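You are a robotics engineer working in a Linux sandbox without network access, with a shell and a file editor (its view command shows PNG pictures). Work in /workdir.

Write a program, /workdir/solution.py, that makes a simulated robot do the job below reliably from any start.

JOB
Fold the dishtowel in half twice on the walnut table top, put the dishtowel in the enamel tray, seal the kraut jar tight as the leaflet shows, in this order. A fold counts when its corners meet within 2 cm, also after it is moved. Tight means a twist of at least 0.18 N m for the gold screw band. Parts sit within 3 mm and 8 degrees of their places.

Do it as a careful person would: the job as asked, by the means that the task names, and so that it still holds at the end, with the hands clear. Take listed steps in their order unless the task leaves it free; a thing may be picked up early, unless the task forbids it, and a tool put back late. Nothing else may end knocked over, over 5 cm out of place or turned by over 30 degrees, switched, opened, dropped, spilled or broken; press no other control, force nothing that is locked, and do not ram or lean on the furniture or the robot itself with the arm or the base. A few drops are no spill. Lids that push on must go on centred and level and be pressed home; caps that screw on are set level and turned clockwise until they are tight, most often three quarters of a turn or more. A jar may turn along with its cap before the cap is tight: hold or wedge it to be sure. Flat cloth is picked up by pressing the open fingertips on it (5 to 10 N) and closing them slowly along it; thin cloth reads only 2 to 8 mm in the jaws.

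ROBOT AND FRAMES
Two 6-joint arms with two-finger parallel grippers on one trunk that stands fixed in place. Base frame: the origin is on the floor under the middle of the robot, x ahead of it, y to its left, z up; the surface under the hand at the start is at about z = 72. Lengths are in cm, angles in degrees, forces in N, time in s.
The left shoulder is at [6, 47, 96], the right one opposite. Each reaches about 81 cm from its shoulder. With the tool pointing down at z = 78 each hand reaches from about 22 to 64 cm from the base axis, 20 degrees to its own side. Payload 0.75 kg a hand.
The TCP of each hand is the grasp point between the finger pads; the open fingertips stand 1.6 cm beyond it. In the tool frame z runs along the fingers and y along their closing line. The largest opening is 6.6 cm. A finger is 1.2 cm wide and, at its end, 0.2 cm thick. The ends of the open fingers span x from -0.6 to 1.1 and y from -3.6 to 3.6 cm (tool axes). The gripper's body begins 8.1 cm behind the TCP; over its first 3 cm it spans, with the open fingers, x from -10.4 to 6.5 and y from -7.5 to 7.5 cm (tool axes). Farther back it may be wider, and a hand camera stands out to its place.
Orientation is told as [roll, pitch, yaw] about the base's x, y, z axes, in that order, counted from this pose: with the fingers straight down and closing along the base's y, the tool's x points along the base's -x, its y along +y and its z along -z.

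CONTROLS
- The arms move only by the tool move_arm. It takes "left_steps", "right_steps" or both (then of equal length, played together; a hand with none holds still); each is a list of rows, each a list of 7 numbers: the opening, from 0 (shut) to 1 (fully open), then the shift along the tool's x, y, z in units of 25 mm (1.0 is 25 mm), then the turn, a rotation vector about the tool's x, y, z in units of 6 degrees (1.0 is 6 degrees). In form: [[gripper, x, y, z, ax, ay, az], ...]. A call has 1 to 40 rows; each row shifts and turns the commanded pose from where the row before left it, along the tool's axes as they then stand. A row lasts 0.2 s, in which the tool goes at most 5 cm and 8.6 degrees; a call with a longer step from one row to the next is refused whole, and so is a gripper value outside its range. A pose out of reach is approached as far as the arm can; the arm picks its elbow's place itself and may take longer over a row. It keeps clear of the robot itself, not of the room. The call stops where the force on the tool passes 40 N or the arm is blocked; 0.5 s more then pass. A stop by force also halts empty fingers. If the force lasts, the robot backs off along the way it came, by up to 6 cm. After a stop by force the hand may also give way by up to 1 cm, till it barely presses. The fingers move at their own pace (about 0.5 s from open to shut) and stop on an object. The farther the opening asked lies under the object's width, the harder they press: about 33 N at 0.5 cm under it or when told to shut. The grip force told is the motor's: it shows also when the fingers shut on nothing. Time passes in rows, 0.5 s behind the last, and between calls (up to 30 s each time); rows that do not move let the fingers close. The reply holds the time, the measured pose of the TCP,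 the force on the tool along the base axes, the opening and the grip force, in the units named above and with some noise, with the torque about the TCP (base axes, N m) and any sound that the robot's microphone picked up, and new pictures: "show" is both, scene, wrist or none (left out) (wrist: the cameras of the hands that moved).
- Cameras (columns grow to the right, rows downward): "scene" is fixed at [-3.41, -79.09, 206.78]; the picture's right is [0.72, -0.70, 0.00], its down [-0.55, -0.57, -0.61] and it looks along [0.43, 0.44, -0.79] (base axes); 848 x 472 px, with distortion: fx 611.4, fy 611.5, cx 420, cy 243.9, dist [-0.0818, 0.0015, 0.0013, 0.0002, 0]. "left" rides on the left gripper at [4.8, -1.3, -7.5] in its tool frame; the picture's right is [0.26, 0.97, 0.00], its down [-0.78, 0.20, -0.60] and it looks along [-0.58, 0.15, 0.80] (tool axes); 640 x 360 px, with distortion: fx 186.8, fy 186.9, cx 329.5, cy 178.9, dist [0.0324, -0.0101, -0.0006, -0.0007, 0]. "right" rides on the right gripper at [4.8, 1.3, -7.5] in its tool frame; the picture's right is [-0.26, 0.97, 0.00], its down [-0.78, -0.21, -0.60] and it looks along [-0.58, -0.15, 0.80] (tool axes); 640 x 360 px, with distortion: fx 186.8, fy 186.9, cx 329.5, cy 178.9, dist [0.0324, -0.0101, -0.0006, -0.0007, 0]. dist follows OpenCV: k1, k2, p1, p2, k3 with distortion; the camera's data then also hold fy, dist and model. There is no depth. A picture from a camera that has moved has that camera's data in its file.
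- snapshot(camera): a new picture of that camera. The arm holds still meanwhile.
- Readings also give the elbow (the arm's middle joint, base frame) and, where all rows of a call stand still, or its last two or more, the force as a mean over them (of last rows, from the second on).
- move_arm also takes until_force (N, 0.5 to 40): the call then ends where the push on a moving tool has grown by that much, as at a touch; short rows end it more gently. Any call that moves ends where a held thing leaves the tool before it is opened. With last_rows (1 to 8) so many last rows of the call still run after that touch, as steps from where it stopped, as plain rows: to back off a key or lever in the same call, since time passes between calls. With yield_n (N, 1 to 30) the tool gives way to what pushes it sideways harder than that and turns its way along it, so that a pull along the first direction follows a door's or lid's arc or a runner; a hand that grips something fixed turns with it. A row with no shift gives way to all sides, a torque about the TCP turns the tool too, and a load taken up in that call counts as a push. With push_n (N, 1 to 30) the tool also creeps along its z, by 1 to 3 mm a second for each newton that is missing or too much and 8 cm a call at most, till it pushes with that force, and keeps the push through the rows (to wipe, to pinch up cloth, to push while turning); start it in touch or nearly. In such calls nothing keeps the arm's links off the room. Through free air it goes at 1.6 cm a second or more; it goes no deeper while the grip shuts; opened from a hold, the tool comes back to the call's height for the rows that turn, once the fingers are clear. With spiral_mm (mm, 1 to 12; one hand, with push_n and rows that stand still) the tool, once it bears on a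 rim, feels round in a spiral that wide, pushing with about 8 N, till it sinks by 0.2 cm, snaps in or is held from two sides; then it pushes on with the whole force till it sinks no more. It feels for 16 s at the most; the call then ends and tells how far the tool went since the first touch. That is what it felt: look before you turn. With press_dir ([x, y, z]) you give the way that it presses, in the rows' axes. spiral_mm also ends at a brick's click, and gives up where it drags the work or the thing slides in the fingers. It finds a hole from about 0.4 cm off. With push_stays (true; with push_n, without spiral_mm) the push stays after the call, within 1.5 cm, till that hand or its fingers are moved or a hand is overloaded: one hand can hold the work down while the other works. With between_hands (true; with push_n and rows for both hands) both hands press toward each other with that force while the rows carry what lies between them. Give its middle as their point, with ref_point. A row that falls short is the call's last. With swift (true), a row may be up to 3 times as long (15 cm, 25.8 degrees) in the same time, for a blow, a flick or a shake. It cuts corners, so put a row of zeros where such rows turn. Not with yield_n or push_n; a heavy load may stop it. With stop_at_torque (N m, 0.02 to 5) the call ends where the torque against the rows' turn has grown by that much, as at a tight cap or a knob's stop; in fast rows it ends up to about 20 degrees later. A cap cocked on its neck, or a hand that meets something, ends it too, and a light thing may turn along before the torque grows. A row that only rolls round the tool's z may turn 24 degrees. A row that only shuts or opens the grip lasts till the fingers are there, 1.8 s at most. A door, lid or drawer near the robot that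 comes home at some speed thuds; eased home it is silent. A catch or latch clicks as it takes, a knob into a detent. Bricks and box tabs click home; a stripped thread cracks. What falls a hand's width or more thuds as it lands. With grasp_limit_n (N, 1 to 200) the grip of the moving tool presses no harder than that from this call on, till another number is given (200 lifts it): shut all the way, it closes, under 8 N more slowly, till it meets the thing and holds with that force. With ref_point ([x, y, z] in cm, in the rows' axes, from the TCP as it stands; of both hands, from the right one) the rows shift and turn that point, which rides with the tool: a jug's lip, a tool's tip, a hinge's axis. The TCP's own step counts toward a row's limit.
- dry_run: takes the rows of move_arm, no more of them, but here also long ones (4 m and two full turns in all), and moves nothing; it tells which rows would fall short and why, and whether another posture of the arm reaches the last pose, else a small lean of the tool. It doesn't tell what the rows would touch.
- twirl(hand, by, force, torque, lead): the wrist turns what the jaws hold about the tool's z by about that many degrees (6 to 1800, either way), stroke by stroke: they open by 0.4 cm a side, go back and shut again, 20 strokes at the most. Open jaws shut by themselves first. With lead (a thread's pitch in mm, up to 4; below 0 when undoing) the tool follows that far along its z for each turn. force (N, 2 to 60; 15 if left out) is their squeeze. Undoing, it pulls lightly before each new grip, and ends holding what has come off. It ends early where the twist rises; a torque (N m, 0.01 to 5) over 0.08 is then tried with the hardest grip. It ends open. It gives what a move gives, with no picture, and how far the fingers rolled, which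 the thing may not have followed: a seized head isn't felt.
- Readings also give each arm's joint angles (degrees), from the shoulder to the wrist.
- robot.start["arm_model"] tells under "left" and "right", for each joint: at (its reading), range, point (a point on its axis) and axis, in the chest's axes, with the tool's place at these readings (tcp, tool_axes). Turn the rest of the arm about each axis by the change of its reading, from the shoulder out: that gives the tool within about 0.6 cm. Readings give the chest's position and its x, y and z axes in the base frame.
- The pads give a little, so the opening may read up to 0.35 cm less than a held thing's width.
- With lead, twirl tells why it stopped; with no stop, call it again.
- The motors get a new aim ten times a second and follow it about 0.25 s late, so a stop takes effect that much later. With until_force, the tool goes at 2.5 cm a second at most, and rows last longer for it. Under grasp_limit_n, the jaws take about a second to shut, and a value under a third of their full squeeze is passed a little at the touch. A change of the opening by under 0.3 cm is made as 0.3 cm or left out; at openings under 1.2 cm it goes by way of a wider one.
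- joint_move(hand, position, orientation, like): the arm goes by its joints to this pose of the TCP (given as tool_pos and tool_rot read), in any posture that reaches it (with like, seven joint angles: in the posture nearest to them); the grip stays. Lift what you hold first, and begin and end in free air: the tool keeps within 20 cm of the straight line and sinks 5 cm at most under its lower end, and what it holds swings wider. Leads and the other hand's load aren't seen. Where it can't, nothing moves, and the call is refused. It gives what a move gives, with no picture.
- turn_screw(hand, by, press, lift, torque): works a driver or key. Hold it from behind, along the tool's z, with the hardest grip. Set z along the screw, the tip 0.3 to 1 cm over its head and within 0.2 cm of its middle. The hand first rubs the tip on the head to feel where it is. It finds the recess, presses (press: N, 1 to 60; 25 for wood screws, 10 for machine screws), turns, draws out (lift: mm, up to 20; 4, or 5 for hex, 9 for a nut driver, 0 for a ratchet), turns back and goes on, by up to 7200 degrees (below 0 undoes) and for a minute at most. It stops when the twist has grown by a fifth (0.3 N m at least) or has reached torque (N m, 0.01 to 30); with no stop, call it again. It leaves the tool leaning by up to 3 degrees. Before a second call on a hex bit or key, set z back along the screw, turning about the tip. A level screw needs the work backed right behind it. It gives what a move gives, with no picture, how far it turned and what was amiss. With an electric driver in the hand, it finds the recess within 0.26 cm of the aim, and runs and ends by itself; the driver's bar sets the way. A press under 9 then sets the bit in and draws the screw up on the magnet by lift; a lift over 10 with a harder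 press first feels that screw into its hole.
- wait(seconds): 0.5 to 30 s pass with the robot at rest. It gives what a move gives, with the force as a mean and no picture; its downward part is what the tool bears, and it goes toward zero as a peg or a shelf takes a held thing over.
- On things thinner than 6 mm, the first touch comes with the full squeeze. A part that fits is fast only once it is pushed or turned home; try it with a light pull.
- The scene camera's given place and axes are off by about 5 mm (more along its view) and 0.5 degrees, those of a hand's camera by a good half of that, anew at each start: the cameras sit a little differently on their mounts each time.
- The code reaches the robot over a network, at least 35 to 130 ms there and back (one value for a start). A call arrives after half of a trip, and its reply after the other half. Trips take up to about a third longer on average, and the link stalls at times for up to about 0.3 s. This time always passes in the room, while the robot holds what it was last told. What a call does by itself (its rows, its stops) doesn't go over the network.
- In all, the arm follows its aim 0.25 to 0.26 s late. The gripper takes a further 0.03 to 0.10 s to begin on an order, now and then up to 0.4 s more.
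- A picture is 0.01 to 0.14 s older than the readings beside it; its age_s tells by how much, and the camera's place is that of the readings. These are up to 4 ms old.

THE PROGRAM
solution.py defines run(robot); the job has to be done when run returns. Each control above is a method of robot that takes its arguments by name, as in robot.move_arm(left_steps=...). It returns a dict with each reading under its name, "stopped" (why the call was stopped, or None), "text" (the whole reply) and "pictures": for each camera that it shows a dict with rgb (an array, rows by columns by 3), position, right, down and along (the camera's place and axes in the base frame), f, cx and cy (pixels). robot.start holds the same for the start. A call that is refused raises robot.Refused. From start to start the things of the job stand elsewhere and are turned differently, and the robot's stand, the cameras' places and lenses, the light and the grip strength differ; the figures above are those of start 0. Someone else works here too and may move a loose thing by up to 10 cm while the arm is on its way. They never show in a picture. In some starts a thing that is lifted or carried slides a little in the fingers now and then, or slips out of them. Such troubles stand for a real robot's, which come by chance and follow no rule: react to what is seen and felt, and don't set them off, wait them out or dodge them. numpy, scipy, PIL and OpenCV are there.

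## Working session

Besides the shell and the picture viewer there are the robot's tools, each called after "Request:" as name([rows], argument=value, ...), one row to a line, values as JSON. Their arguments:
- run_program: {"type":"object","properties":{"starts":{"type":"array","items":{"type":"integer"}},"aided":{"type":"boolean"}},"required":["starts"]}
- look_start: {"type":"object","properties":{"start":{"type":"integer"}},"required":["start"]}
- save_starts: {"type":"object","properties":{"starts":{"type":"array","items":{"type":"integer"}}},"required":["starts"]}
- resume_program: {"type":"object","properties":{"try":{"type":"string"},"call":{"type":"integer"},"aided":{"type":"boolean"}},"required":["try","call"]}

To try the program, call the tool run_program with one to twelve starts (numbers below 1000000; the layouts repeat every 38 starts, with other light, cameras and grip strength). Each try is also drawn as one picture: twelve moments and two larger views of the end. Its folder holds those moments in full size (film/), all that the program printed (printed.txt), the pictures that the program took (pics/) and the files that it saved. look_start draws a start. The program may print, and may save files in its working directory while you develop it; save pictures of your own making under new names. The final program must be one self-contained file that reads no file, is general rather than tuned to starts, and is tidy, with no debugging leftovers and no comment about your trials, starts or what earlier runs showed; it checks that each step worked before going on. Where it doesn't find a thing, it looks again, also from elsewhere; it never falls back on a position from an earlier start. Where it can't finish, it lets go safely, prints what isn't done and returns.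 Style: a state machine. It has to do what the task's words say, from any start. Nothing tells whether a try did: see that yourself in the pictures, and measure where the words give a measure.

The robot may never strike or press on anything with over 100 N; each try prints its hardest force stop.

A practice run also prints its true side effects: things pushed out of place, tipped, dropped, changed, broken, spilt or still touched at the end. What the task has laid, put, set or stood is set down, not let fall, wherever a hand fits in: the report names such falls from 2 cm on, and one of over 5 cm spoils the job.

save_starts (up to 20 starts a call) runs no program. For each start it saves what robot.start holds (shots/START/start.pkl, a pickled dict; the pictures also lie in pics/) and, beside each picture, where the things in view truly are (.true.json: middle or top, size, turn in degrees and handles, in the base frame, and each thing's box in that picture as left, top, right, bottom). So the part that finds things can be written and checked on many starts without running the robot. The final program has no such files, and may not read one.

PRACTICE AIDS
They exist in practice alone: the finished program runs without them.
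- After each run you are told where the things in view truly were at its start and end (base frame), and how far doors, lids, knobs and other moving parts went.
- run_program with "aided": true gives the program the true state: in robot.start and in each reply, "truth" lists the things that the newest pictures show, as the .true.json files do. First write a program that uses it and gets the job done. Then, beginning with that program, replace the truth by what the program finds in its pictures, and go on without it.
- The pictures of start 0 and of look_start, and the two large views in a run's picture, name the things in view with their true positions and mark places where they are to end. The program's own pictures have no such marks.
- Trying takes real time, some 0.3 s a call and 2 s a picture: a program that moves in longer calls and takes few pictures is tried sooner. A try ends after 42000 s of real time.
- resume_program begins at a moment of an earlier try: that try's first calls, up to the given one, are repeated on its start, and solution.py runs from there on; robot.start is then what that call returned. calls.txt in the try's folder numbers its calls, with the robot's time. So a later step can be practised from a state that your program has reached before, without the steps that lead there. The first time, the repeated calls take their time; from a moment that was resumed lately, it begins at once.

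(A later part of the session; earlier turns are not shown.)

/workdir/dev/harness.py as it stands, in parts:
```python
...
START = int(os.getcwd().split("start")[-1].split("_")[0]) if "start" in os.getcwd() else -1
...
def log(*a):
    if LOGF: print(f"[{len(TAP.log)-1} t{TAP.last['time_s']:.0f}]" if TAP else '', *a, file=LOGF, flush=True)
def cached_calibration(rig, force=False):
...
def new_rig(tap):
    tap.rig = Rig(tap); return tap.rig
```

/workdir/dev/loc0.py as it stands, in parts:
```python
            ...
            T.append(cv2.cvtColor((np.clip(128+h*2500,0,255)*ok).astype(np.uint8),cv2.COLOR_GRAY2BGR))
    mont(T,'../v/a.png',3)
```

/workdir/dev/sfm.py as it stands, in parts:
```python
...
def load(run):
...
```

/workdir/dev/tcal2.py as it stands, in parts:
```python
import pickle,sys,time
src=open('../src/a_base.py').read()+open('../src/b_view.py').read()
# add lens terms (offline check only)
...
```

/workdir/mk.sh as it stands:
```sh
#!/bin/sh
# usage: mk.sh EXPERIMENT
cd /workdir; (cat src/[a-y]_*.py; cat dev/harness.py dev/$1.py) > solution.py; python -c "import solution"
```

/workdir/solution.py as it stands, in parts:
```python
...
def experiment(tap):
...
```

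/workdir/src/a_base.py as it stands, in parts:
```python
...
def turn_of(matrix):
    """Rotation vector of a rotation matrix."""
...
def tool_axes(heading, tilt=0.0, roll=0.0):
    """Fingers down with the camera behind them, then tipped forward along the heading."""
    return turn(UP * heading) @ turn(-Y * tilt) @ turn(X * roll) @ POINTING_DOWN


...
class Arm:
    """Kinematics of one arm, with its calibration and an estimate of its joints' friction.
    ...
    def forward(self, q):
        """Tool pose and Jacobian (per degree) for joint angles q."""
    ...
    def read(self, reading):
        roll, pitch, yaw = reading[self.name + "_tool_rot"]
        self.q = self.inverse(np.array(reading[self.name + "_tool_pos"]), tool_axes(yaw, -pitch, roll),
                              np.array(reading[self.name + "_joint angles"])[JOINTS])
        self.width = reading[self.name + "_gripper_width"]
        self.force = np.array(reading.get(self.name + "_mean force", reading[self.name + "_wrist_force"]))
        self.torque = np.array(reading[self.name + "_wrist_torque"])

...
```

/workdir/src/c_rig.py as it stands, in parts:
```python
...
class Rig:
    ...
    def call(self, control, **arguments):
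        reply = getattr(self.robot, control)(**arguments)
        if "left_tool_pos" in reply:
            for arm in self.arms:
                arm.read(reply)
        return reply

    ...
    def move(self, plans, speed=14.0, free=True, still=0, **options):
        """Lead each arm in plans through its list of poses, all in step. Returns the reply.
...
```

Request:
run_program(starts=[3,5,14,4], aided=true)

```text
start 3: the program ran to its end; ended at 132 s after 82 calls; force stops 1, the hardest at 47 N; side effects: none; picture: runs/009_start3/film.png
truly, at the start (base frame, cm): dishtowel middle [45.9, -0.1, 72.1], its own corners [[30.7, 20.8, 72.1], [30.7, -19.4, 72.1], [60.5, -20.4, 72.1], [60.4, 19.9, 72.1]], 100% lying open; walnut table top top [59.0, 2.0, 72.0], turned -90.0 degrees; enamel tray top [50.7, -34.0, 72.4], turned -96.0 degrees; kraut jar middle [51.0, 30.5, 77.7], turned 166.0 degrees; stoneware pickle weight middle [61.9, 26.5, 73.0], turned 3.0 degrees; orange jar gasket middle [57.7, 45.5, 74.4], turned -96.0 degrees; white airlock lid middle [37.8, 30.6, 73.0], turned 128.0 degrees; black rubber bung middle [65.6, 43.7, 72.9], turned 84.0 degrees; clear airlock chamber middle [51.9, 51.9, 74.5], turned 129.0 degrees; green airlock bell middle [69.7, 31.0, 73.5], turned -70.0 degrees; gold screw band middle [33.9, 46.8, 72.9], turned -153.0 degrees; red airlock cap middle [29.0, 31.0, 72.8], turned -39.0 degrees; airlock parts board middle [51.7, 46.2, 73.5], turned -96.0 degrees; enamel tray middle [50.7, -34.0, 73.2], turned -96.0 degrees
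truly, at the end (base frame, cm): dishtowel middle [45.2, 0.1, 72.1], its own corners [[30.4, 21.1, 72.1], [30.0, -18.9, 72.1], [59.4, -20.2, 72.1], [59.7, 19.8, 72.1]], 100% lying open; walnut table top top [59.0, 2.0, 72.0], turned -90.0 degrees; enamel tray top [50.7, -34.0, 72.4], turned -96.0 degrees; kraut jar middle [51.0, 30.5, 77.7], turned 166.0 degrees; stoneware pickle weight middle [61.9, 26.5, 73.0], turned 3.0 degrees; orange jar gasket middle [57.7, 45.5, 74.4], turned -96.0 degrees; white airlock lid middle [37.8, 30.6, 73.0], turned 128.0 degrees; black rubber bung middle [65.6, 43.7, 72.9], turned 84.0 degrees; clear airlock chamber middle [51.9, 51.9, 74.5], turned 129.0 degrees; green airlock bell middle [69.7, 31.0, 73.5], turned -70.0 degrees; gold screw band middle [33.9, 46.8, 72.9], turned -153.0 degrees; red airlock cap middle [29.0, 31.0, 72.8], turned -39.0 degrees; enamel tray middle [50.7, -34.0, 73.2], turned -96.0 degrees; airlock parts board middle [51.7, 46.2, 73.5], turned -96.0 degrees; kraut jar leaflet middle [77.6, 4.2, 85.3], turned -92.0 degrees

start 5: the program ran to its end; ended at 131 s after 82 calls; force stops 1, the hardest at 48 N; side effects: none; picture: runs/009_start5/film.png
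truly, at the start (base frame, cm): dishtowel middle [44.2, -0.2, 72.1], its own corners [[28.0, 20.0, 72.1], [29.8, -20.1, 72.1], [59.5, -19.8, 72.1], [57.7, 20.4, 72.1]], 100% lying open; walnut table top top [59.0, 2.0, 72.0], turned -90.0 degrees; kraut jar middle [52.9, 33.0, 77.7], turned -90.0 degrees; stoneware pickle weight middle [45.3, 54.7, 73.0], turned -55.0 degrees; orange jar gasket middle [56.5, 43.0, 74.4], turned -90.0 degrees; white airlock lid middle [66.5, 47.4, 73.0], turned -114.0 degrees; black rubber bung middle [51.9, 49.0, 72.9], turned -23.0 degrees; clear airlock chamber middle [37.5, 26.7, 74.5], turned 41.0 degrees; green airlock bell middle [72.1, 30.7, 73.5], turned 37.0 degrees; gold screw band middle [28.6, 36.0, 72.9], turned 167.0 degrees; red airlock cap middle [40.9, 24.5, 72.8], turned 122.0 degrees; airlock parts board middle [50.5, 43.0, 73.5], turned -90.0 degrees; kraut jar leaflet middle [75.6, -0.2, 85.3], turned -83.0 degrees
truly, at the end (base frame, cm): dishtowel middle [43.7, -0.1, 72.1], its own corners [[27.7, 19.5, 72.1], [29.8, -20.3, 72.1], [58.8, -19.3, 72.1], [57.0, 20.4, 72.1]], 100% lying open; walnut table top top [59.0, 2.0, 72.0], turned -90.0 degrees; kraut jar middle [52.9, 33.0, 77.7], turned -90.0 degrees; stoneware pickle weight middle [45.3, 54.7, 73.0], turned -55.0 degrees; orange jar gasket middle [56.5, 43.0, 74.4], turned -90.0 degrees; white airlock lid middle [66.5, 47.4, 73.0], turned -114.0 degrees; black rubber bung middle [51.9, 49.0, 72.9], turned -23.0 degrees; clear airlock chamber middle [37.5, 26.7, 74.5], turned 41.0 degrees; green airlock bell middle [72.1, 30.7, 73.5], turned 37.0 degrees; gold screw band middle [28.6, 36.0, 72.9], turned 167.0 degrees; red airlock cap middle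 [40.9, 24.5, 72.8], turned 122.0 degrees; enamel tray middle [56.0, -38.0, 73.2], turned -95.0 degrees; airlock parts board middle [50.5, 43.0, 73.5], turned -90.0 degrees; kraut jar leaflet middle [75.6, -0.2, 85.3], turned -83.0 degrees

start 14: the program ran to its end; ended at 131 s after 82 calls; force stops 1, the hardest at 43 N; side effects: none; picture: runs/009_start14/film.png
truly, at the start (base frame, cm): dishtowel middle [47.4, -1.5, 72.1], its own corners [[32.1, 19.4, 72.1], [32.1, -20.8, 72.1], [61.8, -21.8, 72.1], [61.8, 18.4, 72.1]], 100% lying open; walnut table top top [59.0, 2.0, 72.0], turned -90.0 degrees; enamel tray top [54.0, -38.2, 72.4], turned -117.0 degrees; kraut jar middle [50.1, 29.1, 77.7], turned -71.0 degrees; stoneware pickle weight middle [67.7, 33.8, 73.0], turned -110.0 degrees; orange jar gasket middle [56.5, 43.0, 74.4], turned -90.0 degrees; white airlock lid middle [60.8, 32.5, 73.0], turned 98.0 degrees; black rubber bung middle [62.9, 40.4, 72.9], turned -159.0 degrees; clear airlock chamber middle [26.3, 29.6, 74.5], turned 118.0 degrees; green airlock bell middle [36.7, 33.7, 73.5], turned 156.0 degrees; gold screw band middle [55.5, 55.7, 72.9], turned -122.0 degrees; red airlock cap middle [37.7, 24.5, 72.8], turned -49.0 degrees; airlock parts board middle [50.5, 43.0, 73.5], turned -90.0 degrees
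truly, at the end (base frame, cm): dishtowel middle [46.7, -1.4, 72.1], its own corners [[31.3, 19.1, 72.1], [32.0, -20.9, 72.1], [61.4, -21.3, 72.1], [60.8, 18.8, 72.1]], 100% lying open; enamel tray top [54.0, -38.2, 72.4], turned -117.0 degrees; kraut jar middle [50.1, 29.1, 77.7], turned -71.0 degrees; stoneware pickle weight middle [67.7, 33.8, 73.0], turned -110.0 degrees; orange jar gasket middle [56.5, 43.0, 74.4], turned -90.0 degrees; white airlock lid middle [60.8, 32.5, 73.0], turned 98.0 degrees; black rubber bung middle [62.9, 40.4, 72.9], turned -159.0 degrees; clear airlock chamber middle [26.3, 29.6, 74.5], turned 118.0 degrees; green airlock bell middle [36.7, 33.7, 73.5], turned 156.0 degrees; gold screw band middle [55.5, 55.7, 72.9], turned -122.0 degrees; red airlock cap middle [37.7, 24.5, 72.8], turned -49.0 degrees; enamel tray middle [54.0, -38.2, 73.2], turned -117.0 degrees; airlock parts board middle [50.5, 43.0, 73.5], turned -90.0 degrees; kraut jar leaflet middle [79.4, 4.9, 85.3], turned -91.0 degrees

start 4: the program ran to its end; ended at 131 s after 82 calls; force stops 2, the hardest at 49 N; side effects: none; picture: runs/009_start4/film.png
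truly, at the start (base frame, cm): dishtowel middle [45.9, -0.1, 72.1], its own corners [[30.7, 20.8, 72.1], [30.7, -19.4, 72.1], [60.5, -20.4, 72.1], [60.4, 19.9, 72.1]], 100% lying open; walnut table top top [59.0, 2.0, 72.0], turned -90.0 degrees; enamel tray top [53.2, -38.2, 72.4], turned -89.0 degrees; kraut jar middle [56.6, 25.5, 77.7], turned -81.0 degrees; stoneware pickle weight middle [52.5, 33.8, 73.0], turned -3.0 degrees; orange jar gasket middle [54.8, 43.5, 74.4], turned -103.0 degrees; white airlock lid middle [45.5, 31.3, 73.0], turned -146.0 degrees; black rubber bung middle [62.1, 48.4, 72.9], turned -80.0 degrees; clear airlock chamber middle [25.9, 31.7, 74.5], turned 35.0 degrees; green airlock bell middle [66.7, 26.1, 73.5], turned 24.0 degrees; gold screw band middle [35.3, 25.6, 72.9], turned -27.0 degrees; red airlock cap middle [34.6, 40.8, 72.8], turned 49.0 degrees; airlock parts board middle [49.0, 44.8, 73.5], turned -103.0 degrees
truly, at the end (base frame, cm): dishtowel middle [45.6, -0.1, 72.1], its own corners [[30.5, 20.7, 72.1], [31.0, -19.4, 72.1], [59.9, -20.4, 72.1], [59.8, 19.7, 72.1]], 100% lying open; walnut table top top [59.0, 2.0, 72.0], turned -90.0 degrees; enamel tray top [53.2, -38.2, 72.4], turned -89.0 degrees; kraut jar middle [56.6, 25.5, 77.7], turned -81.0 degrees; stoneware pickle weight middle [52.5, 33.8, 73.0], turned -3.0 degrees; orange jar gasket middle [54.8, 43.5, 74.4], turned -103.0 degrees; white airlock lid middle [45.5, 31.3, 73.0], turned -146.0 degrees; black rubber bung middle [62.1, 48.4, 72.9], turned -80.0 degrees; clear airlock chamber middle [25.9, 31.7, 74.5], turned 35.0 degrees; green airlock bell middle [66.7, 26.1, 73.5], turned 24.0 degrees; gold screw band middle [35.3, 25.6, 72.9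], turned -27.0 degrees; red airlock cap middle [34.6, 40.8, 72.8], turned 49.0 degrees; enamel tray middle [53.2, -38.2, 73.2], turned -89.0 degrees; airlock parts board middle [49.0, 44.8, 73.5], turned -103.0 degrees; kraut jar leaflet middle [78.2, -3.0, 85.3], turned -98.0 degrees
```

```bash
cd /workdir
cut -c1-190 runs/009_start3/log.txt; for s in 4 5 14; do grep -E "calibrated|\] z |\] F |STOP|push_n|wait" runs/009_start$s/log.txt | cut -c1-190; done
```

```text
[14 t28] calibrated 4085 0.6252141982864137 51.76439809799194 [ 0.55  0.14 -0.31 -2.07  0.76  3.39  0.27 -0.36 -0.13 -0.1  -0.03 -0.04] [ 0.63  0.11  0.17 -0.73 -1.31 -2.38  0.28 -0.03  0.13
[15 t60] step 0 [ 2.69  1.93 -0.7   0.53  0.22 -0.19] [-1.47  2.54  0.58  0.05 -0.08  0.15]
[16 t61]       [ 1.42 -1.58 -0.99 -0.39 -0.03  0.17] [ 0.37  0.24  0.97 -0.08  0.08  0.14]
[17 t62]       [-0.84  1.21 -1.13 -0.11 -0.16  0.16] [-0.05 -0.37 -0.1   0.1  -0.16  0.15]
[18 t63]       [ 0.49 -0.4  -0.    0.25 -0.23 -0.01] [ 0.86  0.05  1.69  0.03 -0.22 -0.25]
[19 t64]       [ 1.16 -0.08  0.46 -0.03 -0.09  0.09] [ 0.15  0.14 -1.53 -0.21  0.1  -0.05]
[20 t65] step 3 [ 1.21 -1.65 -0.84 -0.08 -0.1   0.07] [-1.55 -0.37  1.31  0.23 -0.17  0.35]
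[21 t66]       [-1.66  0.98  0.29  0.05  0.18  0.07] [ 0.86 -0.53 -0.03 -0.47 -0.08  0.05]
[22 t67]       [-1.55  1.28  0.4   0.19  0.2  -0.32] [ 0.05 -0.15 -0.01 -0.05 -0.13 -0.16]
[23 t68]       [ 2.62 -1.08 -0.01  0.   -0.6   0.17] [ 0.25 -0.06 -0.32  0.11 -0.01 -0.26]
[24 t69]       [-1.14  0.68 -0.2   0.33  0.34 -0.11] [ 0.54 -0.05 -0.32  0.03 -0.07 -0.06]
[25 t70] step 3 [ 0.05 -0.45 -0.66  0.1   0.07 -0.35] [ 0.48 -0.31  0.79 -0.19 -0.18  0.05]
[26 t71]       [-0.55 -0.06  0.64 -0.04 -0.08 -0.06] [-0.63 -0.24 -0.92  0.05  0.01  0.04]
[27 t72]       [ 0.24  0.05  0.03 -0.12 -0.02  0.14] [ 1.98  0.48 -0.54 -0.02  0.08 -0.06]
[28 t73]       [ 0.45  0.94 -1.34  0.23  0.06  0.15] [ 1.   -0.82  2.48  0.11 -0.07 -0.16]
[29 t74]       [-1.26 -0.65  0.91 -0.33 -0.1   0.13] [ 0.28 -0.12  0.49  0.03 -0.13  0.04]
[30 t75] step 1 [1.14 0.14 0.39 0.01 0.13 0.04] [-1.47  0.91 -0.65 -0.2   0.1   0.15]
[31 t76]       [ 0.53 -0.08  0.1  -0.12 -0.16 -0.08] [-0.17  0.31 -0.02  0.26 -0.17  0.15]
[32 t77]       [-0.33  0.42  0.33  0.16 -0.15 -0.07] [ 0.65 -1.1  -0.55 -0.06  0.08  0.05]
[33 t78]       [-0.04  0.52  0.32  0.09 -0.08 -0.07] [ 0.86 -0.78  2.48  0.18 -0.23  0.15]
[34 t79]       [ 0.16  0.42  0.42  0.09 -0.08 -0.07] [-0.16  0.02  0.97 -0.02 -0.14  0.15]
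[35 t80] step 1 [-1.18  0.61  2.2   0.05  0.24  0.16] [-0.94 -1.52 -2.22 -0.14  0.3   0.13]
[36 t81]       [ 1.67 -1.76  1.89 -0.48 -0.9   0.13] [ 0.85  0.31  0.18  0.11 -0.02 -0.28]
[37 t82]       [-0.49  0.28 -2.28  0.19  0.11  0.15] [-0.16  0.74  0.8  -0.2  -0.26 -0.07]
[38 t83]       [-0.8   0.1  -1.31  0.04  0.39  0.25] [-0.25 -0.21 -2.44 -0.14  0.3   0.02]
[39 t84]       [-0.49  0.3  -0.9   0.12  0.33 -0.04] [ 0.15 -0.   -1.63 -0.08  0.22  0.32]
[40 t85] step 0.3 [-1.06  1.28 -0.03  0.18 -0.   -0.12] [ 0.02  0.31  0.53 -0.19 -0.26 -0.14]
[41 t86]       [ 1.   -0.82 -0.37 -0.04  0.06 -0.02] [-0.68 -0.43 -0.79 -0.    0.14  0.15]
[42 t87]       [ 0.82 -0.93 -0.05  0.04 -0.16 -0.02] [ 0.72  0.8   0.4  -0.02  0.    0.15]
[43 t88]       [ 0.51 -1.13  1.23 -0.1  -0.16 -0.02] [ 0.33 -1.12  1.03  0.24 -0.17 -0.05]
[44 t89]       [ 0.02  0.69  1.34 -0.03  0.06 -0.02] [-0.18 -0.92 -0.07  0.11 -0.15 -0.05]
[45 t90] step 0.3 [ 0.55  0.29  0.56 -0.17 -0.08 -0.02] [ 0.99  0.71 -0.37 -0.08  0.08  0.05]
[46 t91]       [-0.71 -0.12 -0.8   0.18 -0.15 -0.01] [ 1.1   0.61 -0.37 -0.07  0.08 -0.05]
[47 t92]       [-0.93 -0.61 -0.82  0.04 -0.02  0.08] [ 0.69  0.81  0.66  0.11 -0.15  0.05]
[48 t92]       [-0.23 -0.11 -1.02  0.04 -0.01  0.08] [-0.41 -0.4  -0.53  0.11 -0.15  0.06]
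[49 t94]       [-0.43 -0.28  2.34 -0.17  0.21 -0.3 ] [ 1.49  0.5   0.06  0.32 -0.11 -0.05]
[50 t94] step 0.1 [-0.82  0.15 -0.33 -0.03  0.06 -0.32] [ 0.09  0.99  1.42  0.06  0.06 -0.16]
[51 t96]       [-0.14  1.15 -1.63 -0.04  0.21 -0.13] [ 0.48  1.39  1.33  0.32 -0.11  0.15]
[52 t96]       [ 1.47 -1.15  2.25 -0.17 -0.09 -0.01] [-0.71 -1.02 -1.27 -0.29  0.04 -0.15]
[53 t97]       [-1.52  1.03 -1.11 -0.04 -0.08 -0.14] [-0.72 -0.43 -2.28 -0.27  0.18 -0.15]
[54 t98]       [ 0.27  0.54 -4.21  0.24  0.21  0.08] [ 0.69  0.58  0.22  0.14  0.12 -0.16]
[55 t99] step 0.1 [ 0.83 -0.05  0.72  0.25 -0.09  0.1 ] [ 0.98 -0.43  0.74  0.08  0.2   0.04]
[56 t100]       [ 0.62 -0.14  1.6   0.04 -0.01 -0.31] [-0.05  0.7  -0.13 -0.11 -0.2   0.06]
[57 t101]       [-0.18  0.07  1.29  0.03  0.13 -0.11] [ 0.17 -0.94 -0.85  0.08  0.2   0.05]
[58 t102]       [ 0.32  0.04 -0.08  0.11 -0.24  0.48] [ 0.27 -0.43 -0.34  0.14  0.12  0.05]
[59 t103]       [-0.09 -0.45 -0.4   0.03 -0.02  0.08] [-0.64  0.29  0.58 -0.11 -0.2   0.06]
[59 t103] [[-0.08  0.06  0.25  0.71 -0.23 -0.03]
 [-0.08 -0.01 -0.04 -0.11 -0.11  0.19]] [[ 0.18  0.63 -0.23 -0.49  0.2   0.37]
 [ 0.01 -0.18 -0.02 -0.05  0.08  0.09]]
[67 t112] z 75 [-0.36  0.48  1.82  0.01  0.22  0.16] [-9.96  8.79  4.48] [ 1.41  1.32  1.34  0.33 -0.25 -0.07] [-9.24 -8.81  4.11]
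[68 t113] z 74.4 [ 2.24 -0.63  0.11 -0.26 -0.62  0.02] [-4.87  5.35  4.49] [ 1.17  0.91  0.36  0.26 -0.3  -0.06] [1.63 1.75 4.19]
[69 t114] z 74.1 [-1.33  0.03 -0.38  0.13  0.25 -0.37] [-8.06  7.62  3.6 ] [-0.43 -0.32 -1.06 -0.05  0.09 -0.06] [-3.3  -2.81  3.38]
[70 t116] z 73.9 [-0.52  0.32  0.03  0.27  0.1   0.13] [-8.79  8.23  4.83] [ 0.65 -0.3   0.06 -0.08 -0.19  0.05] [-7.56 -7.68  4.  ]
[71 t117] z 73.7 [-0.44  0.41 -0.47  0.27  0.11  0.02] [-3.35  2.15  5.83] [ 1.05  0.48  0.34  0.02  0.01 -0.15] [-9.85 -8.77  4.39]
[72 t118] z 73.5 [-0.27  0.2   1.42  0.13  0.11  0.01] [-3.37  2.45  8.1 ] [ 1.13  0.79  1.15  0.08 -0.06 -0.15] [ 0.34 -0.29  5.72]
[73 t119] F 5 [-0.08  0.38 -1.88  0.06 -0.1  -0.29] [ 7.17 -6.97 19.51] [ 1.31  0.9  -2.13  0.18 -0.36 -0.04] [ 3.44  3.62 18.42]
[74 t120] F 10 [-0.24  0.46 -2.15  0.28 -0.32  0.21] [ 12.41 -12.06  28.94] [ 1.11  0.7  -2.13  0.18 -0.36  0.36] [13.54 13.82 27.97]
[75 t121]    STOP stopped in row 3 (left hand): the force on the tool passed its limit at 47 N (the readings are from after the stop); the commanded pose is now the mea
[75 t121] F 15 [0. 0. 0. 0. 0. 0.] [ 15.42 -14.98  36.86] [0. 0. 0. 0. 0. 0.] [ 7.72  7.37 33.31]
[76 t122] F 20 [-5.53  2.96 -2.06  1.85  1.62 -0.01] [-4.05  1.67 23.76] [-4.27 -1.47 -2.09 -1.92  1.54  0.24] [-3.5  -2.42 22.89]
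[77 t124] up [ -7.5    4.94 -13.2   -0.95  -0.65  -0.29] [ 10.88 -11.68  -4.03] [ -6.94  -5.86 -11.92   0.47  -0.39   0.27] [10.04 10.53 -5.28]
[78 t125] down [ 7.73 -6.4  17.69  0.4   0.39  0.46] [-10.75   9.53   3.05] [ 7.45  4.61 17.05 -0.26 -0.32 -0.18] [-9.7  -9.51  2.64]
[79 t127] push_n [ 3.7  -1.83 -5.7  -0.06 -0.39 -0.08] [-2.08  2.4  13.21] [ 2.98  3.12 -6.03  0.5  -0.62  0.06] [-1.46 -2.43 12.75]
[80 t129] wait [ 3.7  -1.83 -5.7  -0.06 -0.39 -0.08] [-2.3   2.74 14.28] [ 2.98  3.12 -6.03  0.5  -0.62  0.06] [-3.68 -5.03 13.78]
[81 t131] up [ 2.73 -3.5  -9.79 -0.42 -0.74 -0.09] [ 11.48 -10.4   -7.11] [  0.24   1.24 -10.     0.26  -0.04   0.41] [ 1.81  2.39 -6.57]
[81 t131] [[-0.14 -0.59  0.2  -0.07  1.94  0.04]
 [-0.14  0.3  -0.18 -0.03 -0.2   0.1 ]] [[-0.01 -0.14 -0.88  0.19  1.92 -0.07]
 [-0.06  0.09 -0.12 -0.14  0.07  0.12]]
[82 t132] jm [41.6  12.98 82.14] [ -1.82  -0.77 -41.81] [40.86, 13.6, 79.56] [-1.7, 2.3, -41.8] time_s: 131.6
left_tool_pos: [40.86, 13.6, 79.56]
left_tool_rot: [-1.7, 2.3, -41.8]
left_wrist_force: [-0.1, -0.2, -6.5]
left_wrist_torque: [-0.15, -0
[14 t29] calibrated 4512 0.6385195035460993 49.16556739807129 [ 0.05 -0.35 -0.05 -0.2   0.15  3.91  0.08  0.44  0.05 -0.26 -0.08 -0.11] [-0.18 -0.29 -0.11  0.89  0.28 -0.64 -0.26  0.06  0.2 
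[67 t111] z 75 [ 1.03 -0.57  2.17 -0.07 -0.31 -0.06] [ 3.11 -3.2   3.54] [-0.35 -1.09 -0.42 -0.16 -0.12 -0.18] [0.93 0.86 4.  ]
[68 t113] z 74.4 [-1.13  1.99 -2.02  0.48  0.27  0.03] [-3.11  2.6   4.22] [ 0.17 -0.69  0.38 -0.23 -0.04 -0.19] [-8.26 -8.54  4.84]
[69 t114] z 74.1 [ 1.26 -0.31  0.27 -0.21 -0.17 -0.07] [-8.37  7.13  4.63] [-0.5   1.22 -0.4   0.23  0.19  0.41] [-8.18 -7.5   4.85]
[70 t115] z 73.9 [ 0.57  0.68 -0.03 -0.08 -0.03  0.03] [-3.19  4.04  4.04] [ 0.41  0.51 -0.01  0.19 -0.09  0.01] [0.3  0.47 3.51]
[71 t116] z 73.7 [ 0.97  0.28  1.97 -0.21 -0.17  0.03] [-7.18  7.52  5.94] [ 0.91  1.    1.59  0.26 -0.17  0.  ] [-4.81 -4.83  5.56]
[72 t117] z 73.5 [ 1.86 -0.32  3.98 -0.21 -0.17 -0.07] [-10.46  10.84   8.91] [ 1.12  1.09  3.19  0.3  -0.39 -0.1 ] [ 4.4   3.35 12.14]
[73 t118] F 5 [ 1.96 -0.22  0.78 -0.14 -0.38 -0.07] [ 8.07 -6.87 21.04] [ 0.41  0.4   0.09  0.11 -0.15  0.  ] [ 7.86  7.61 17.3 ]
[74 t120]    STOP stopped in row 3 (left hand): the force on the tool passed its limit at 40 N (the readings are from after the stop); the commanded pose is now the mea
[74 t120] F 10 [0. 0. 0. 0. 0. 0.] [ 17.15 -14.8   29.43] [0. 0. 0. 0. 0. 0.] [14.87 14.18 30.21]
[75 t121] F 15 [-2.79  2.38  0.88  1.38  1.62 -0.16] [-5.41  4.73 23.87] [-3.63 -1.88  0.13 -1.3   1.91 -0.26] [-4.61 -3.44 24.07]
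[76 t122]    STOP stopped in row 2 (right hand): the force on the tool passed its limit at 49 N (the readings are from after the stop); the commanded pose is now the me
[76 t122] F 20 [0. 0. 0. 0. 0. 0.] [ 0.6 -1.8  3.2] [0. 0. 0. 0. 0. 0.] [0.3 2.5 2.6]
[79 t127] push_n [ 1.16 -0.82 -3.23 -0.28 -0.24  0.13] [-7.81  8.08 13.5 ] [ 5.13  4.35 -3.52  0.95 -1.01 -0.01] [-7.48 -7.36 13.23]
[80 t128] wait [ 1.26 -1.02 -3.23 -0.35 -0.31  0.13] [-6.36  6.94 12.81] [ 5.23  4.45 -3.52  0.95 -1.01 -0.01] [-5.02 -5.46 13.22]
[14 t28] calibrated 4113 0.612934597617311 49.21683692932129 [ 1.01 -0.47  0.2  -1.9   0.43  0.02  0.01  0.26  0.53 -0.08  0.21 -0.02] [-0.95 -0.37 -0.2   1.96  3.17 -2.22 -0.63  0.27  0.21 
[67 t112] z 75 [-0.65  0.78 -0.6   0.17  0.22  0.19] [-8.57  7.56  4.75] [-0.86 -0.87 -0.68 -0.08 -0.    0.04] [3.55 2.73 3.89]
[68 t113] z 74.4 [-0.09 -0.8   0.31 -0.02 -0.14 -0.03] [-7.75  7.93  4.45] [ 1.01 -0.3  -0.33  0.18 -0.18  0.13] [-6.32 -6.05  4.96]
[69 t114] z 74.1 [ 0.31  0.08 -0.19  0.03  0.09 -0.24] [-9.19  8.18  4.84] [-0.56  0.41 -0.27 -0.16  0.06  0.03] [ -9.93 -11.3    4.14]
[70 t115] z 73.9 [ 1.16 -1.07  0.91 -0.3  -0.3   0.15] [ 1.41 -0.99  3.82] [-1.53 -0.71 -0.29 -0.11 -0.03  0.01] [3.46 4.6  4.22]
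[71 t116] z 73.7 [ 0.97 -1.06  2.61 -0.23 -0.22  0.25] [-2.    3.26  5.56] [ 0.17  0.47  1.81 -0.18 -0.08  0.11] [-6.62 -6.58  6.24]
[72 t118] z 73.5 [ 1.16 -1.27  4.51 -0.29 -0.29 -0.05] [-2.99  4.5   9.36] [ 0.48  0.65  3.49 -0.11 -0.16  0.21] [ 0.07  1.58 10.97]
[73 t119] F 5 [ 0.78 -0.77  1.32 -0.16 -0.28  0.05] [ 3.22 -2.32 16.8 ] [ 0.26  0.32  0.12 -0.01  0.05  0.22] [ 7.36  7.89 17.16]
[74 t120] F 10 [ 0.97 -0.68  1.02 -0.22 -0.35 -0.05] [ 11.07 -12.83  30.  ] [-0.17 -0.13 -0.23 -0.05  0.27  0.13] [13.36 14.48 29.78]
[75 t121]    STOP stopped in row 2 (right hand): the force on the tool passed its limit at 48 N (the readings are from after the stop); the commanded pose is now the me
[75 t121] F 15 [0. 0. 0. 0. 0. 0.] [ 4.3 -4.1  3.4] [0. 0. 0. 0. 0. 0.] [4.  4.6 4.6]
[76 t122] F 20 [-2.3   2.12  1.47  1.41  1.4   0.02] [-4.17  2.43 24.95] [-5.1  -3.5   0.15 -1.62  2.33 -0.09] [-3.71 -3.69 25.5 ]
[79 t127] push_n [ 3.63 -3.43 -2.78 -0.39 -0.72 -0.45] [ 0.47 -0.76 14.14] [ 4.59  2.45 -3.59  0.5  -0.44 -0.08] [ 3.92  3.23 14.04]
[80 t129] wait [ 3.52 -3.33 -2.79 -0.47 -0.66 -0.35] [ 1.27 -1.39 13.43] [ 4.39  2.45 -3.49  0.5  -0.44 -0.08] [ 6.46  5.15 13.33]
[14 t28] calibrated 4121 0.6243630186847853 53.509804248809814 [ 0.8  -0.31  0.8  -2.13 -0.8   2.07  0.46 -0.05  0.22 -0.31 -0.57 -0.05] [ 0.88 -0.11  0.12 -1.21 -1.03  2.07  0.43  0.34 -0.1
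[67 t112] z 75 [ 0.04 -1.43  0.61 -0.28 -0.13  0.19] [ 1.4  -1.5   3.82] [ 0.62  0.91  1.24  0.23 -0.23  0.03] [-10.04  -9.21   4.89]
[68 t113] z 74.4 [-1.06  0.2  -0.16  0.11  0.32  0.09] [-10.5    8.71   4.09] [ 0.49  0.82 -0.26  0.17 -0.15  0.04] [-7.69 -6.24  4.46]
[69 t114] z 74.1 [ 0.81  0.43 -0.11  0.13 -0.09 -0.04] [-2.17  1.63  4.25] [ 0.1   0.42  0.83  0.04 -0.    0.04] [-7.97 -6.89  4.74]
[70 t115] z 73.9 [-0.89  0.25 -0.4   0.26  0.06 -0.14] [-8.46  8.52  3.95] [ 0.01 -0.78 -0.06 -0.16  0.08  0.04] [-0.3   0.75  4.14]
[71 t116] z 73.7 [ 1.9  -0.27  1.28  0.13  0.05 -0.13] [-11.9   10.23   4.03] [-0.69 -1.18 -0.16 -0.23  0.16  0.04] [2.62 0.97 5.82]
[72 t118] z 73.5 [ 1.56 -1.29  0.99 -0.02 -0.1   0.25] [-2.18  2.68  3.9 ] [ 0.49  0.34  1.84 -0.09  0.01 -0.06] [-11.36 -10.77   7.54]
[73 t119] F 5 [ 1.18 -1.1  -2.48  0.2  -0.15 -0.25] [ 5.   -3.27 15.83] [ 0.57 -0.05 -1.34  0.11 -0.21 -0.25] [12.59 10.6  17.5 ]
[74 t120] F 10 [ 1.19 -1.   -2.49  0.26 -0.08  0.06] [ 0.3  -1.04 27.51] [ 0.09 -0.72 -1.33 -0.32 -0.33  0.16] [ 8.43  5.87 29.76]
[75 t121]    STOP stopped in row 3 (right hand): the force on the tool passed its limit at 43 N (the readings are from after the stop); the commanded pose is now the me
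[75 t121] F 15 [0. 0. 0. 0. 0. 0.] [10.22 -9.64 34.18] [0. 0. 0. 0. 0. 0.] [16.74 12.59 37.06]
[76 t122] F 20 [-4.62  2.08 -2.51  2.23  1.77 -0.26] [-5.57  4.34 22.89] [-2.37 -2.43 -1.35 -1.52  1.27  0.31] [-7.96 -4.89 26.21]
[79 t127] push_n [ 4.1  -5.97 -6.42 -0.55 -0.7   0.34] [ 1.89 -1.16 12.82] [ 2.82  2.8  -5.42  0.22 -0.64  0.16] [-0.22 -1.17 13.98]
[80 t128] wait [ 4.   -5.87 -6.32 -0.55 -0.7   0.34] [ 1.15 -0.97 13.73] [ 2.72  2.8  -5.42  0.22 -0.64  0.16] [-1.42 -1.97 15.32]
```

```bash
cd /workdir/dev; cat > fr2.py <<'E'
import pickle,sys
exec(open('../src/a_base.py').read())
im=np.full((4*260,6*260,3),255,np.uint8)
for row,(s,k) in enumerate(((3,0),(3,1),(5,0),(14,1))):
    L=pickle.load(open(f'../runs/009_start{s}/log.pkl','rb')); a=Arm(('left','right')[k],L[0][2]); D=[]
    for i in range(16,60):
        a.read(L[i-1][2]); q0=a.q; a.read(L[i][2]); D.append([L[i][3][k][0]-q0,a.q-q0,L[i][3][k][0]-a.q])
    D=np.array(D)
    for j in range(6):
        c=np.median(D[:,2,j]) if j!=1 else (D[:,2,j].max()+D[:,2,j].min())/2; sc=(130,80,130,130,130,130)[j]; ox,oy=j*260+130,row*260+130
        cv2.line(im,(ox-125,oy),(ox+125,oy),(200,200,200)); cv2.rectangle(im,(ox-130,oy-130),(ox+130,oy+130),(0,0,0))
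        for t in np.arange(-2,2,.2): cv2.line(im,(int(ox+t*sc),oy-3),(int(ox+t*sc),oy+3),(0,0,0)) if abs(t*sc)<130 else 0
        for x,y,_ in D[:,:,j]:
            if abs((x-c)*sc)<130 and abs(y*sc)<130: cv2.circle(im,(int(ox+(x-c)*sc),int(oy-y*sc)),2,(200,0,0),-1)
        cv2.putText(im,f's{s} arm{k} j{j}',(ox-125,oy-112),0,.5,(0,0,200))
cv2.imwrite('../v/a.png',im)
E
python fr2.py
```

```text
Traceback (most recent call last):
  File "/workdir/dev/fr2.py", line 5, in <module>
    L=pickle.load(open(f'../runs/009_start{s}/log.pkl','rb')); a=Arm(('left','right')[k],L[0][2]); D=[]
                                                                 ~~~^^^^^^^^^^^^^^^^^^^^^^^^^^^^^
  File "<string>", line 114, in __init__
NameError: name 'camera_axes' is not defined
```

View /workdir/v/a.png

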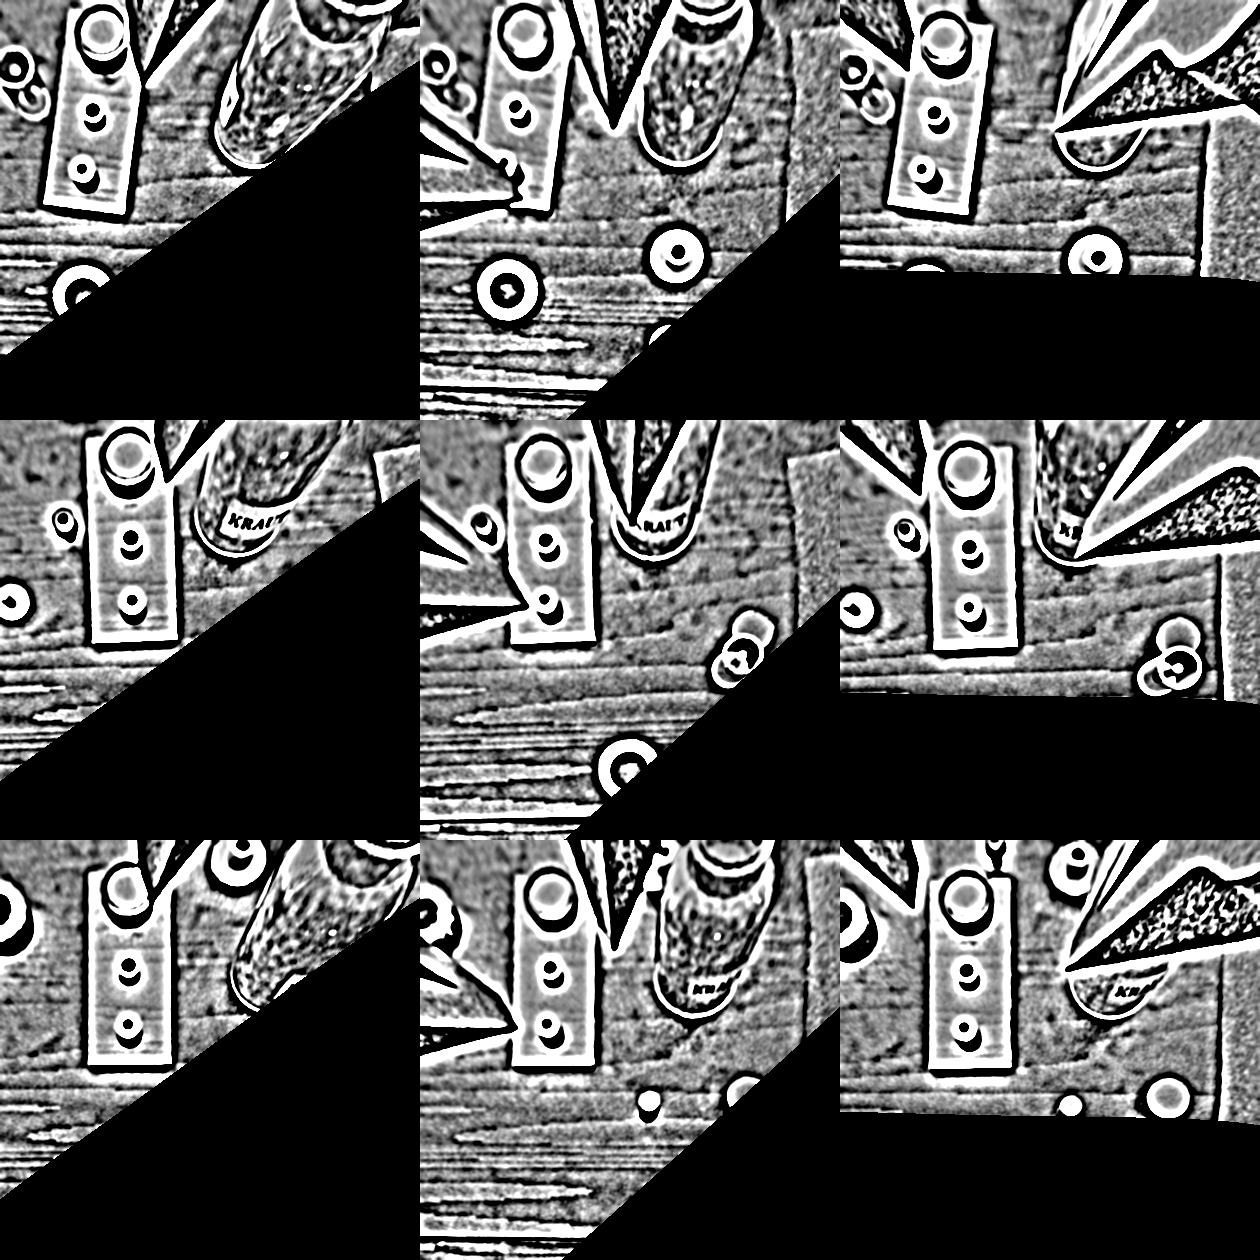

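```bash
cd /workdir/dev; cat > src.py <<'E'
import glob,pickle,sys,time,os
exec(''.join(open(f).read() for f in sorted(glob.glob('/workdir/src/[a-y]_*.py'))))
np.set_printoptions(precision=2,suppress=True,linewidth=190)
def log(*a): pass
E
sed -i "s#exec(open('../src/a_base.py').read())#exec(open('src.py').read())#" fr2.py; python fr2.py && echo ok
```

```text
ok
```

View /workdir/v/a.png

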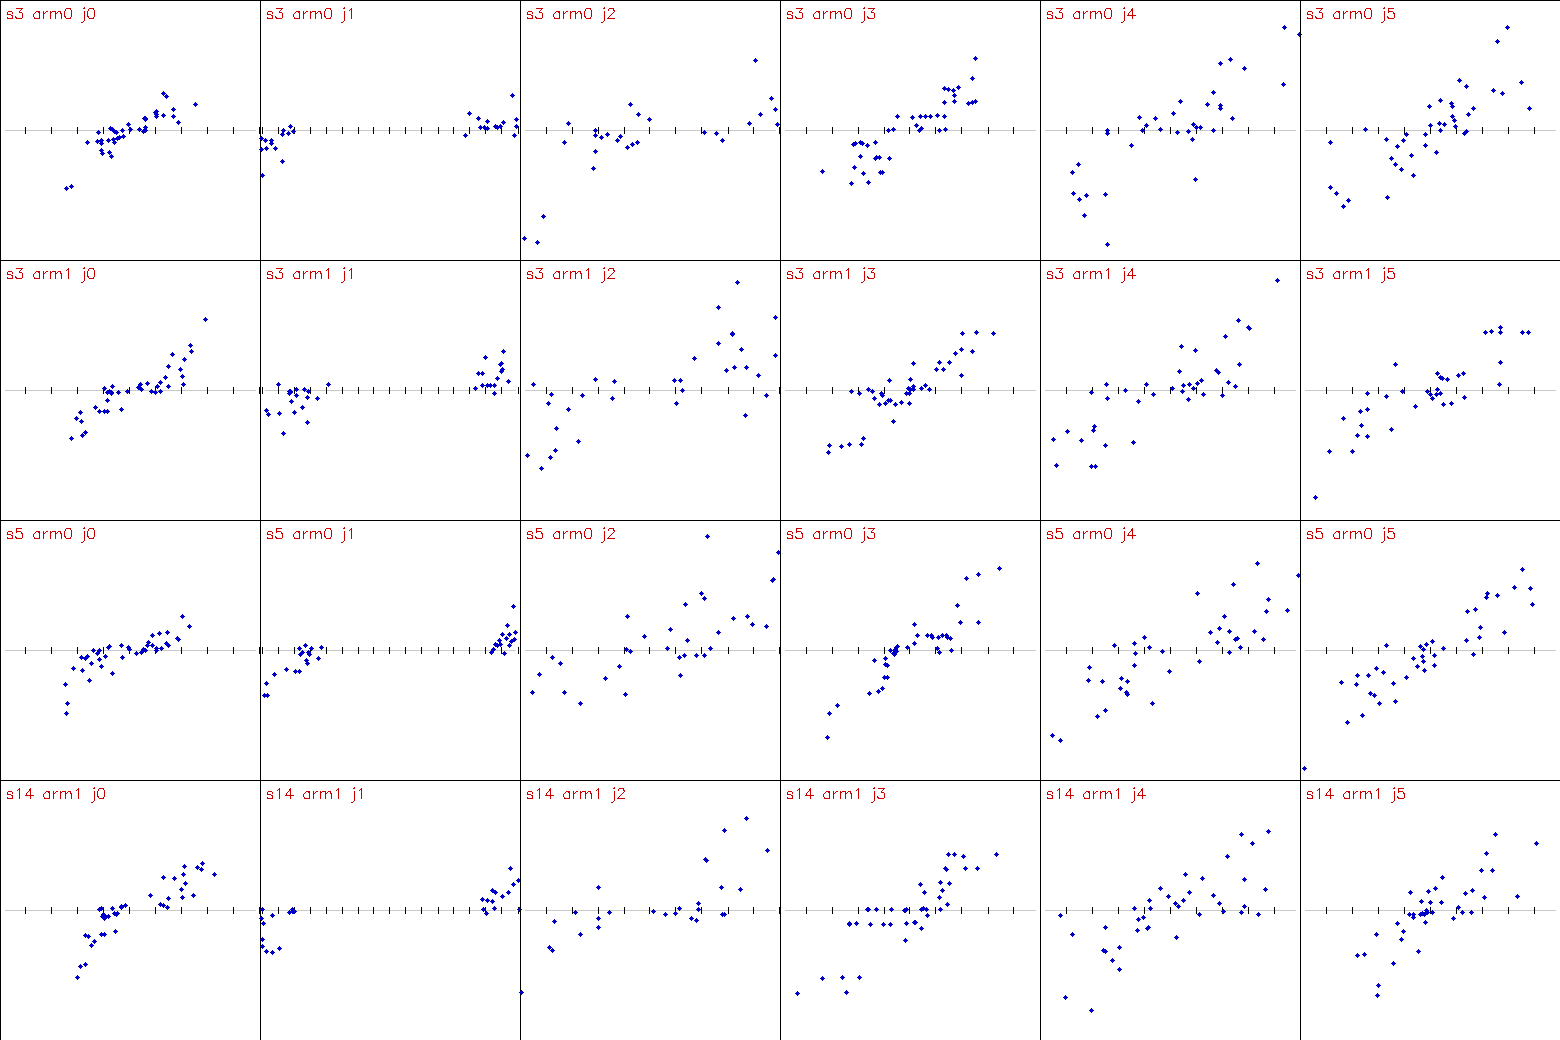

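```bash
cd /workdir; cat > dev/x2.py <<'E'
def experiment(tap):
    rig=new_rig(tap); cached_calibration(rig); L,R=rig.arms
    base={L:np.array([42,14,88.]),R:np.array([42,-14,88.])}; ax={L:tool_axes(-40),R:tool_axes(40)}
    rig.move({a:[(base[a],ax[a])] for a in rig.arms},still=2)
    q0={a:a.q.copy() for a in rig.arms}; a0={a:a.aim.copy() for a in rig.arms}
    def jump(d,n=1,tag=''):
        st={}
        for a,dd in zip(rig.arms,d):
            rows=[]
            for i in range(n):
                a.aim=a.aim+np.array(dd)/n; p,r,_=a.forward(a.aim); sh=a.command[1].T@(p-a.command[0]); sp=turn_of(a.command[1].T@r); a.command=p,r
                rows.append([1.,*(sh/2.5).tolist(),*(sp/6).tolist()])
            st[a.name+'_steps']=rows+[[1.,0,0,0,0,0,0]]*2
        r=rig.call('move_arm',**st)
        log(tag,*[f"{a.aim-a0[a]} {a.q-q0[a]} |" for a in rig.arms])
    z=np.zeros(6); e=np.eye(6)
    jump((z,z)); jump((z,z))
    if START==3:
        for s in[1]*9+[-1]*14: jump((e[2]*.1*s,e[0]*.05*s))
        for s in[1]*9+[-1]*12: jump((e[4]*.1*s,e[3]*.08*s))
    else:
        for s in[1]*3: jump((e[1]*.3*s,e[1]*.3*s))
        for s in[1]*8: jump((e[1]*.04*s,e[1]*.1*s))
        for n in(1,1,4):
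            for s in(-1,1): jump((e[1]*1.5*s,e[1]*1.5*s),n,'flip')
        for s in[1]*6: jump((e[1]*.04*s,e[1]*.1*s))
E
./mk.sh x2
```

```text
(no output)
```

Request:
run_program(starts=[3,5])

```text
start 3: the program ran to its end; ended at 57 s after 47 calls; force stops 0; side effects: none; picture: runs/010_start3/film.png
truly, at the start (base frame, cm): dishtowel middle [45.9, -0.1, 72.1], its own corners [[30.7, 20.8, 72.1], [30.7, -19.4, 72.1], [60.5, -20.4, 72.1], [60.4, 19.9, 72.1]], 100% lying open; walnut table top top [59.0, 2.0, 72.0], turned -90.0 degrees; enamel tray top [50.7, -34.0, 72.4], turned -96.0 degrees; kraut jar middle [51.0, 30.5, 77.7], turned 166.0 degrees; stoneware pickle weight middle [61.9, 26.5, 73.0], turned 3.0 degrees; orange jar gasket middle [57.7, 45.5, 74.4], turned -96.0 degrees; white airlock lid middle [37.8, 30.6, 73.0], turned 128.0 degrees; black rubber bung middle [65.6, 43.7, 72.9], turned 84.0 degrees; clear airlock chamber middle [51.9, 51.9, 74.5], turned 129.0 degrees; green airlock bell middle [69.7, 31.0, 73.5], turned -70.0 degrees; gold screw band middle [33.9, 46.8, 72.9], turned -153.0 degrees; red airlock cap middle [29.0, 31.0, 72.8], turned -39.0 degrees; airlock parts board middle [51.7, 46.2, 73.5], turned -96.0 degrees; enamel tray middle [50.7, -34.0, 73.2], turned -96.0 degrees
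truly, at the end (base frame, cm): dishtowel middle [45.9, -0.1, 72.1], its own corners [[30.7, 20.8, 72.1], [30.7, -19.4, 72.1], [60.5, -20.4, 72.1], [60.4, 19.9, 72.1]], 100% lying open; walnut table top top [59.0, 2.0, 72.0], turned -90.0 degrees; enamel tray top [50.7, -34.0, 72.4], turned -96.0 degrees; kraut jar middle [51.0, 30.5, 77.7], turned 166.0 degrees; stoneware pickle weight middle [61.9, 26.5, 73.0], turned 3.0 degrees; orange jar gasket middle [57.7, 45.5, 74.4], turned -96.0 degrees; white airlock lid middle [37.8, 30.6, 73.0], turned 128.0 degrees; black rubber bung middle [65.6, 43.7, 72.9], turned 84.0 degrees; clear airlock chamber middle [51.9, 51.9, 74.5], turned 129.0 degrees; green airlock bell middle [69.7, 31.0, 73.5], turned -70.0 degrees; gold screw band middle [33.9, 46.8, 72.9], turned -153.0 degrees; red airlock cap middle [29.0, 31.0, 72.8], turned -39.0 degrees; enamel tray middle [50.7, -34.0, 73.2], turned -96.0 degrees; kraut jar leaflet middle [77.6, 4.2, 85.3], turned -92.0 degrees; airlock parts board middle [51.7, 46.2, 73.5], turned -96.0 degrees

start 5: the program ran to its end; ended at 33 s after 26 calls; force stops 0; side effects: none; picture: runs/010_start5/film.png
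truly, at the start (base frame, cm): dishtowel middle [44.2, -0.2, 72.1], its own corners [[28.0, 20.0, 72.1], [29.8, -20.1, 72.1], [59.5, -19.8, 72.1], [57.7, 20.4, 72.1]], 100% lying open; walnut table top top [59.0, 2.0, 72.0], turned -90.0 degrees; kraut jar middle [52.9, 33.0, 77.7], turned -90.0 degrees; stoneware pickle weight middle [45.3, 54.7, 73.0], turned -55.0 degrees; orange jar gasket middle [56.5, 43.0, 74.4], turned -90.0 degrees; white airlock lid middle [66.5, 47.4, 73.0], turned -114.0 degrees; black rubber bung middle [51.9, 49.0, 72.9], turned -23.0 degrees; clear airlock chamber middle [37.5, 26.7, 74.5], turned 41.0 degrees; green airlock bell middle [72.1, 30.7, 73.5], turned 37.0 degrees; gold screw band middle [28.6, 36.0, 72.9], turned 167.0 degrees; red airlock cap middle [40.9, 24.5, 72.8], turned 122.0 degrees; airlock parts board middle [50.5, 43.0, 73.5], turned -90.0 degrees; kraut jar leaflet middle [75.6, -0.2, 85.3], turned -83.0 degrees
truly, at the end (base frame, cm): dishtowel middle [44.2, -0.2, 72.1], its own corners [[28.0, 20.0, 72.1], [29.8, -20.1, 72.1], [59.5, -19.8, 72.1], [57.7, 20.4, 72.1]], 100% lying open; walnut table top top [59.0, 2.0, 72.0], turned -90.0 degrees; enamel tray top [56.0, -38.0, 72.4], turned -95.0 degrees; kraut jar middle [52.9, 33.0, 77.7], turned -90.0 degrees; stoneware pickle weight middle [45.3, 54.7, 73.0], turned -55.0 degrees; orange jar gasket middle [56.5, 43.0, 74.4], turned -90.0 degrees; white airlock lid middle [66.5, 47.4, 73.0], turned -114.0 degrees; black rubber bung middle [51.9, 49.0, 72.9], turned -23.0 degrees; clear airlock chamber middle [37.5, 26.7, 74.5], turned 41.0 degrees; green airlock bell middle [72.1, 30.7, 73.5], turned 37.0 degrees; gold screw band middle [28.6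, 36.0, 72.9], turned 167.0 degrees; red airlock cap middle [40.9, 24.5, 72.8], turned 122.0 degrees; enamel tray middle [56.0, -38.0, 73.2], turned -95.0 degrees; airlock parts board middle [50.5, 43.0, 73.5], turned -90.0 degrees; kraut jar leaflet middle [75.6, -0.2, 85.3], turned -83.0 degrees
```

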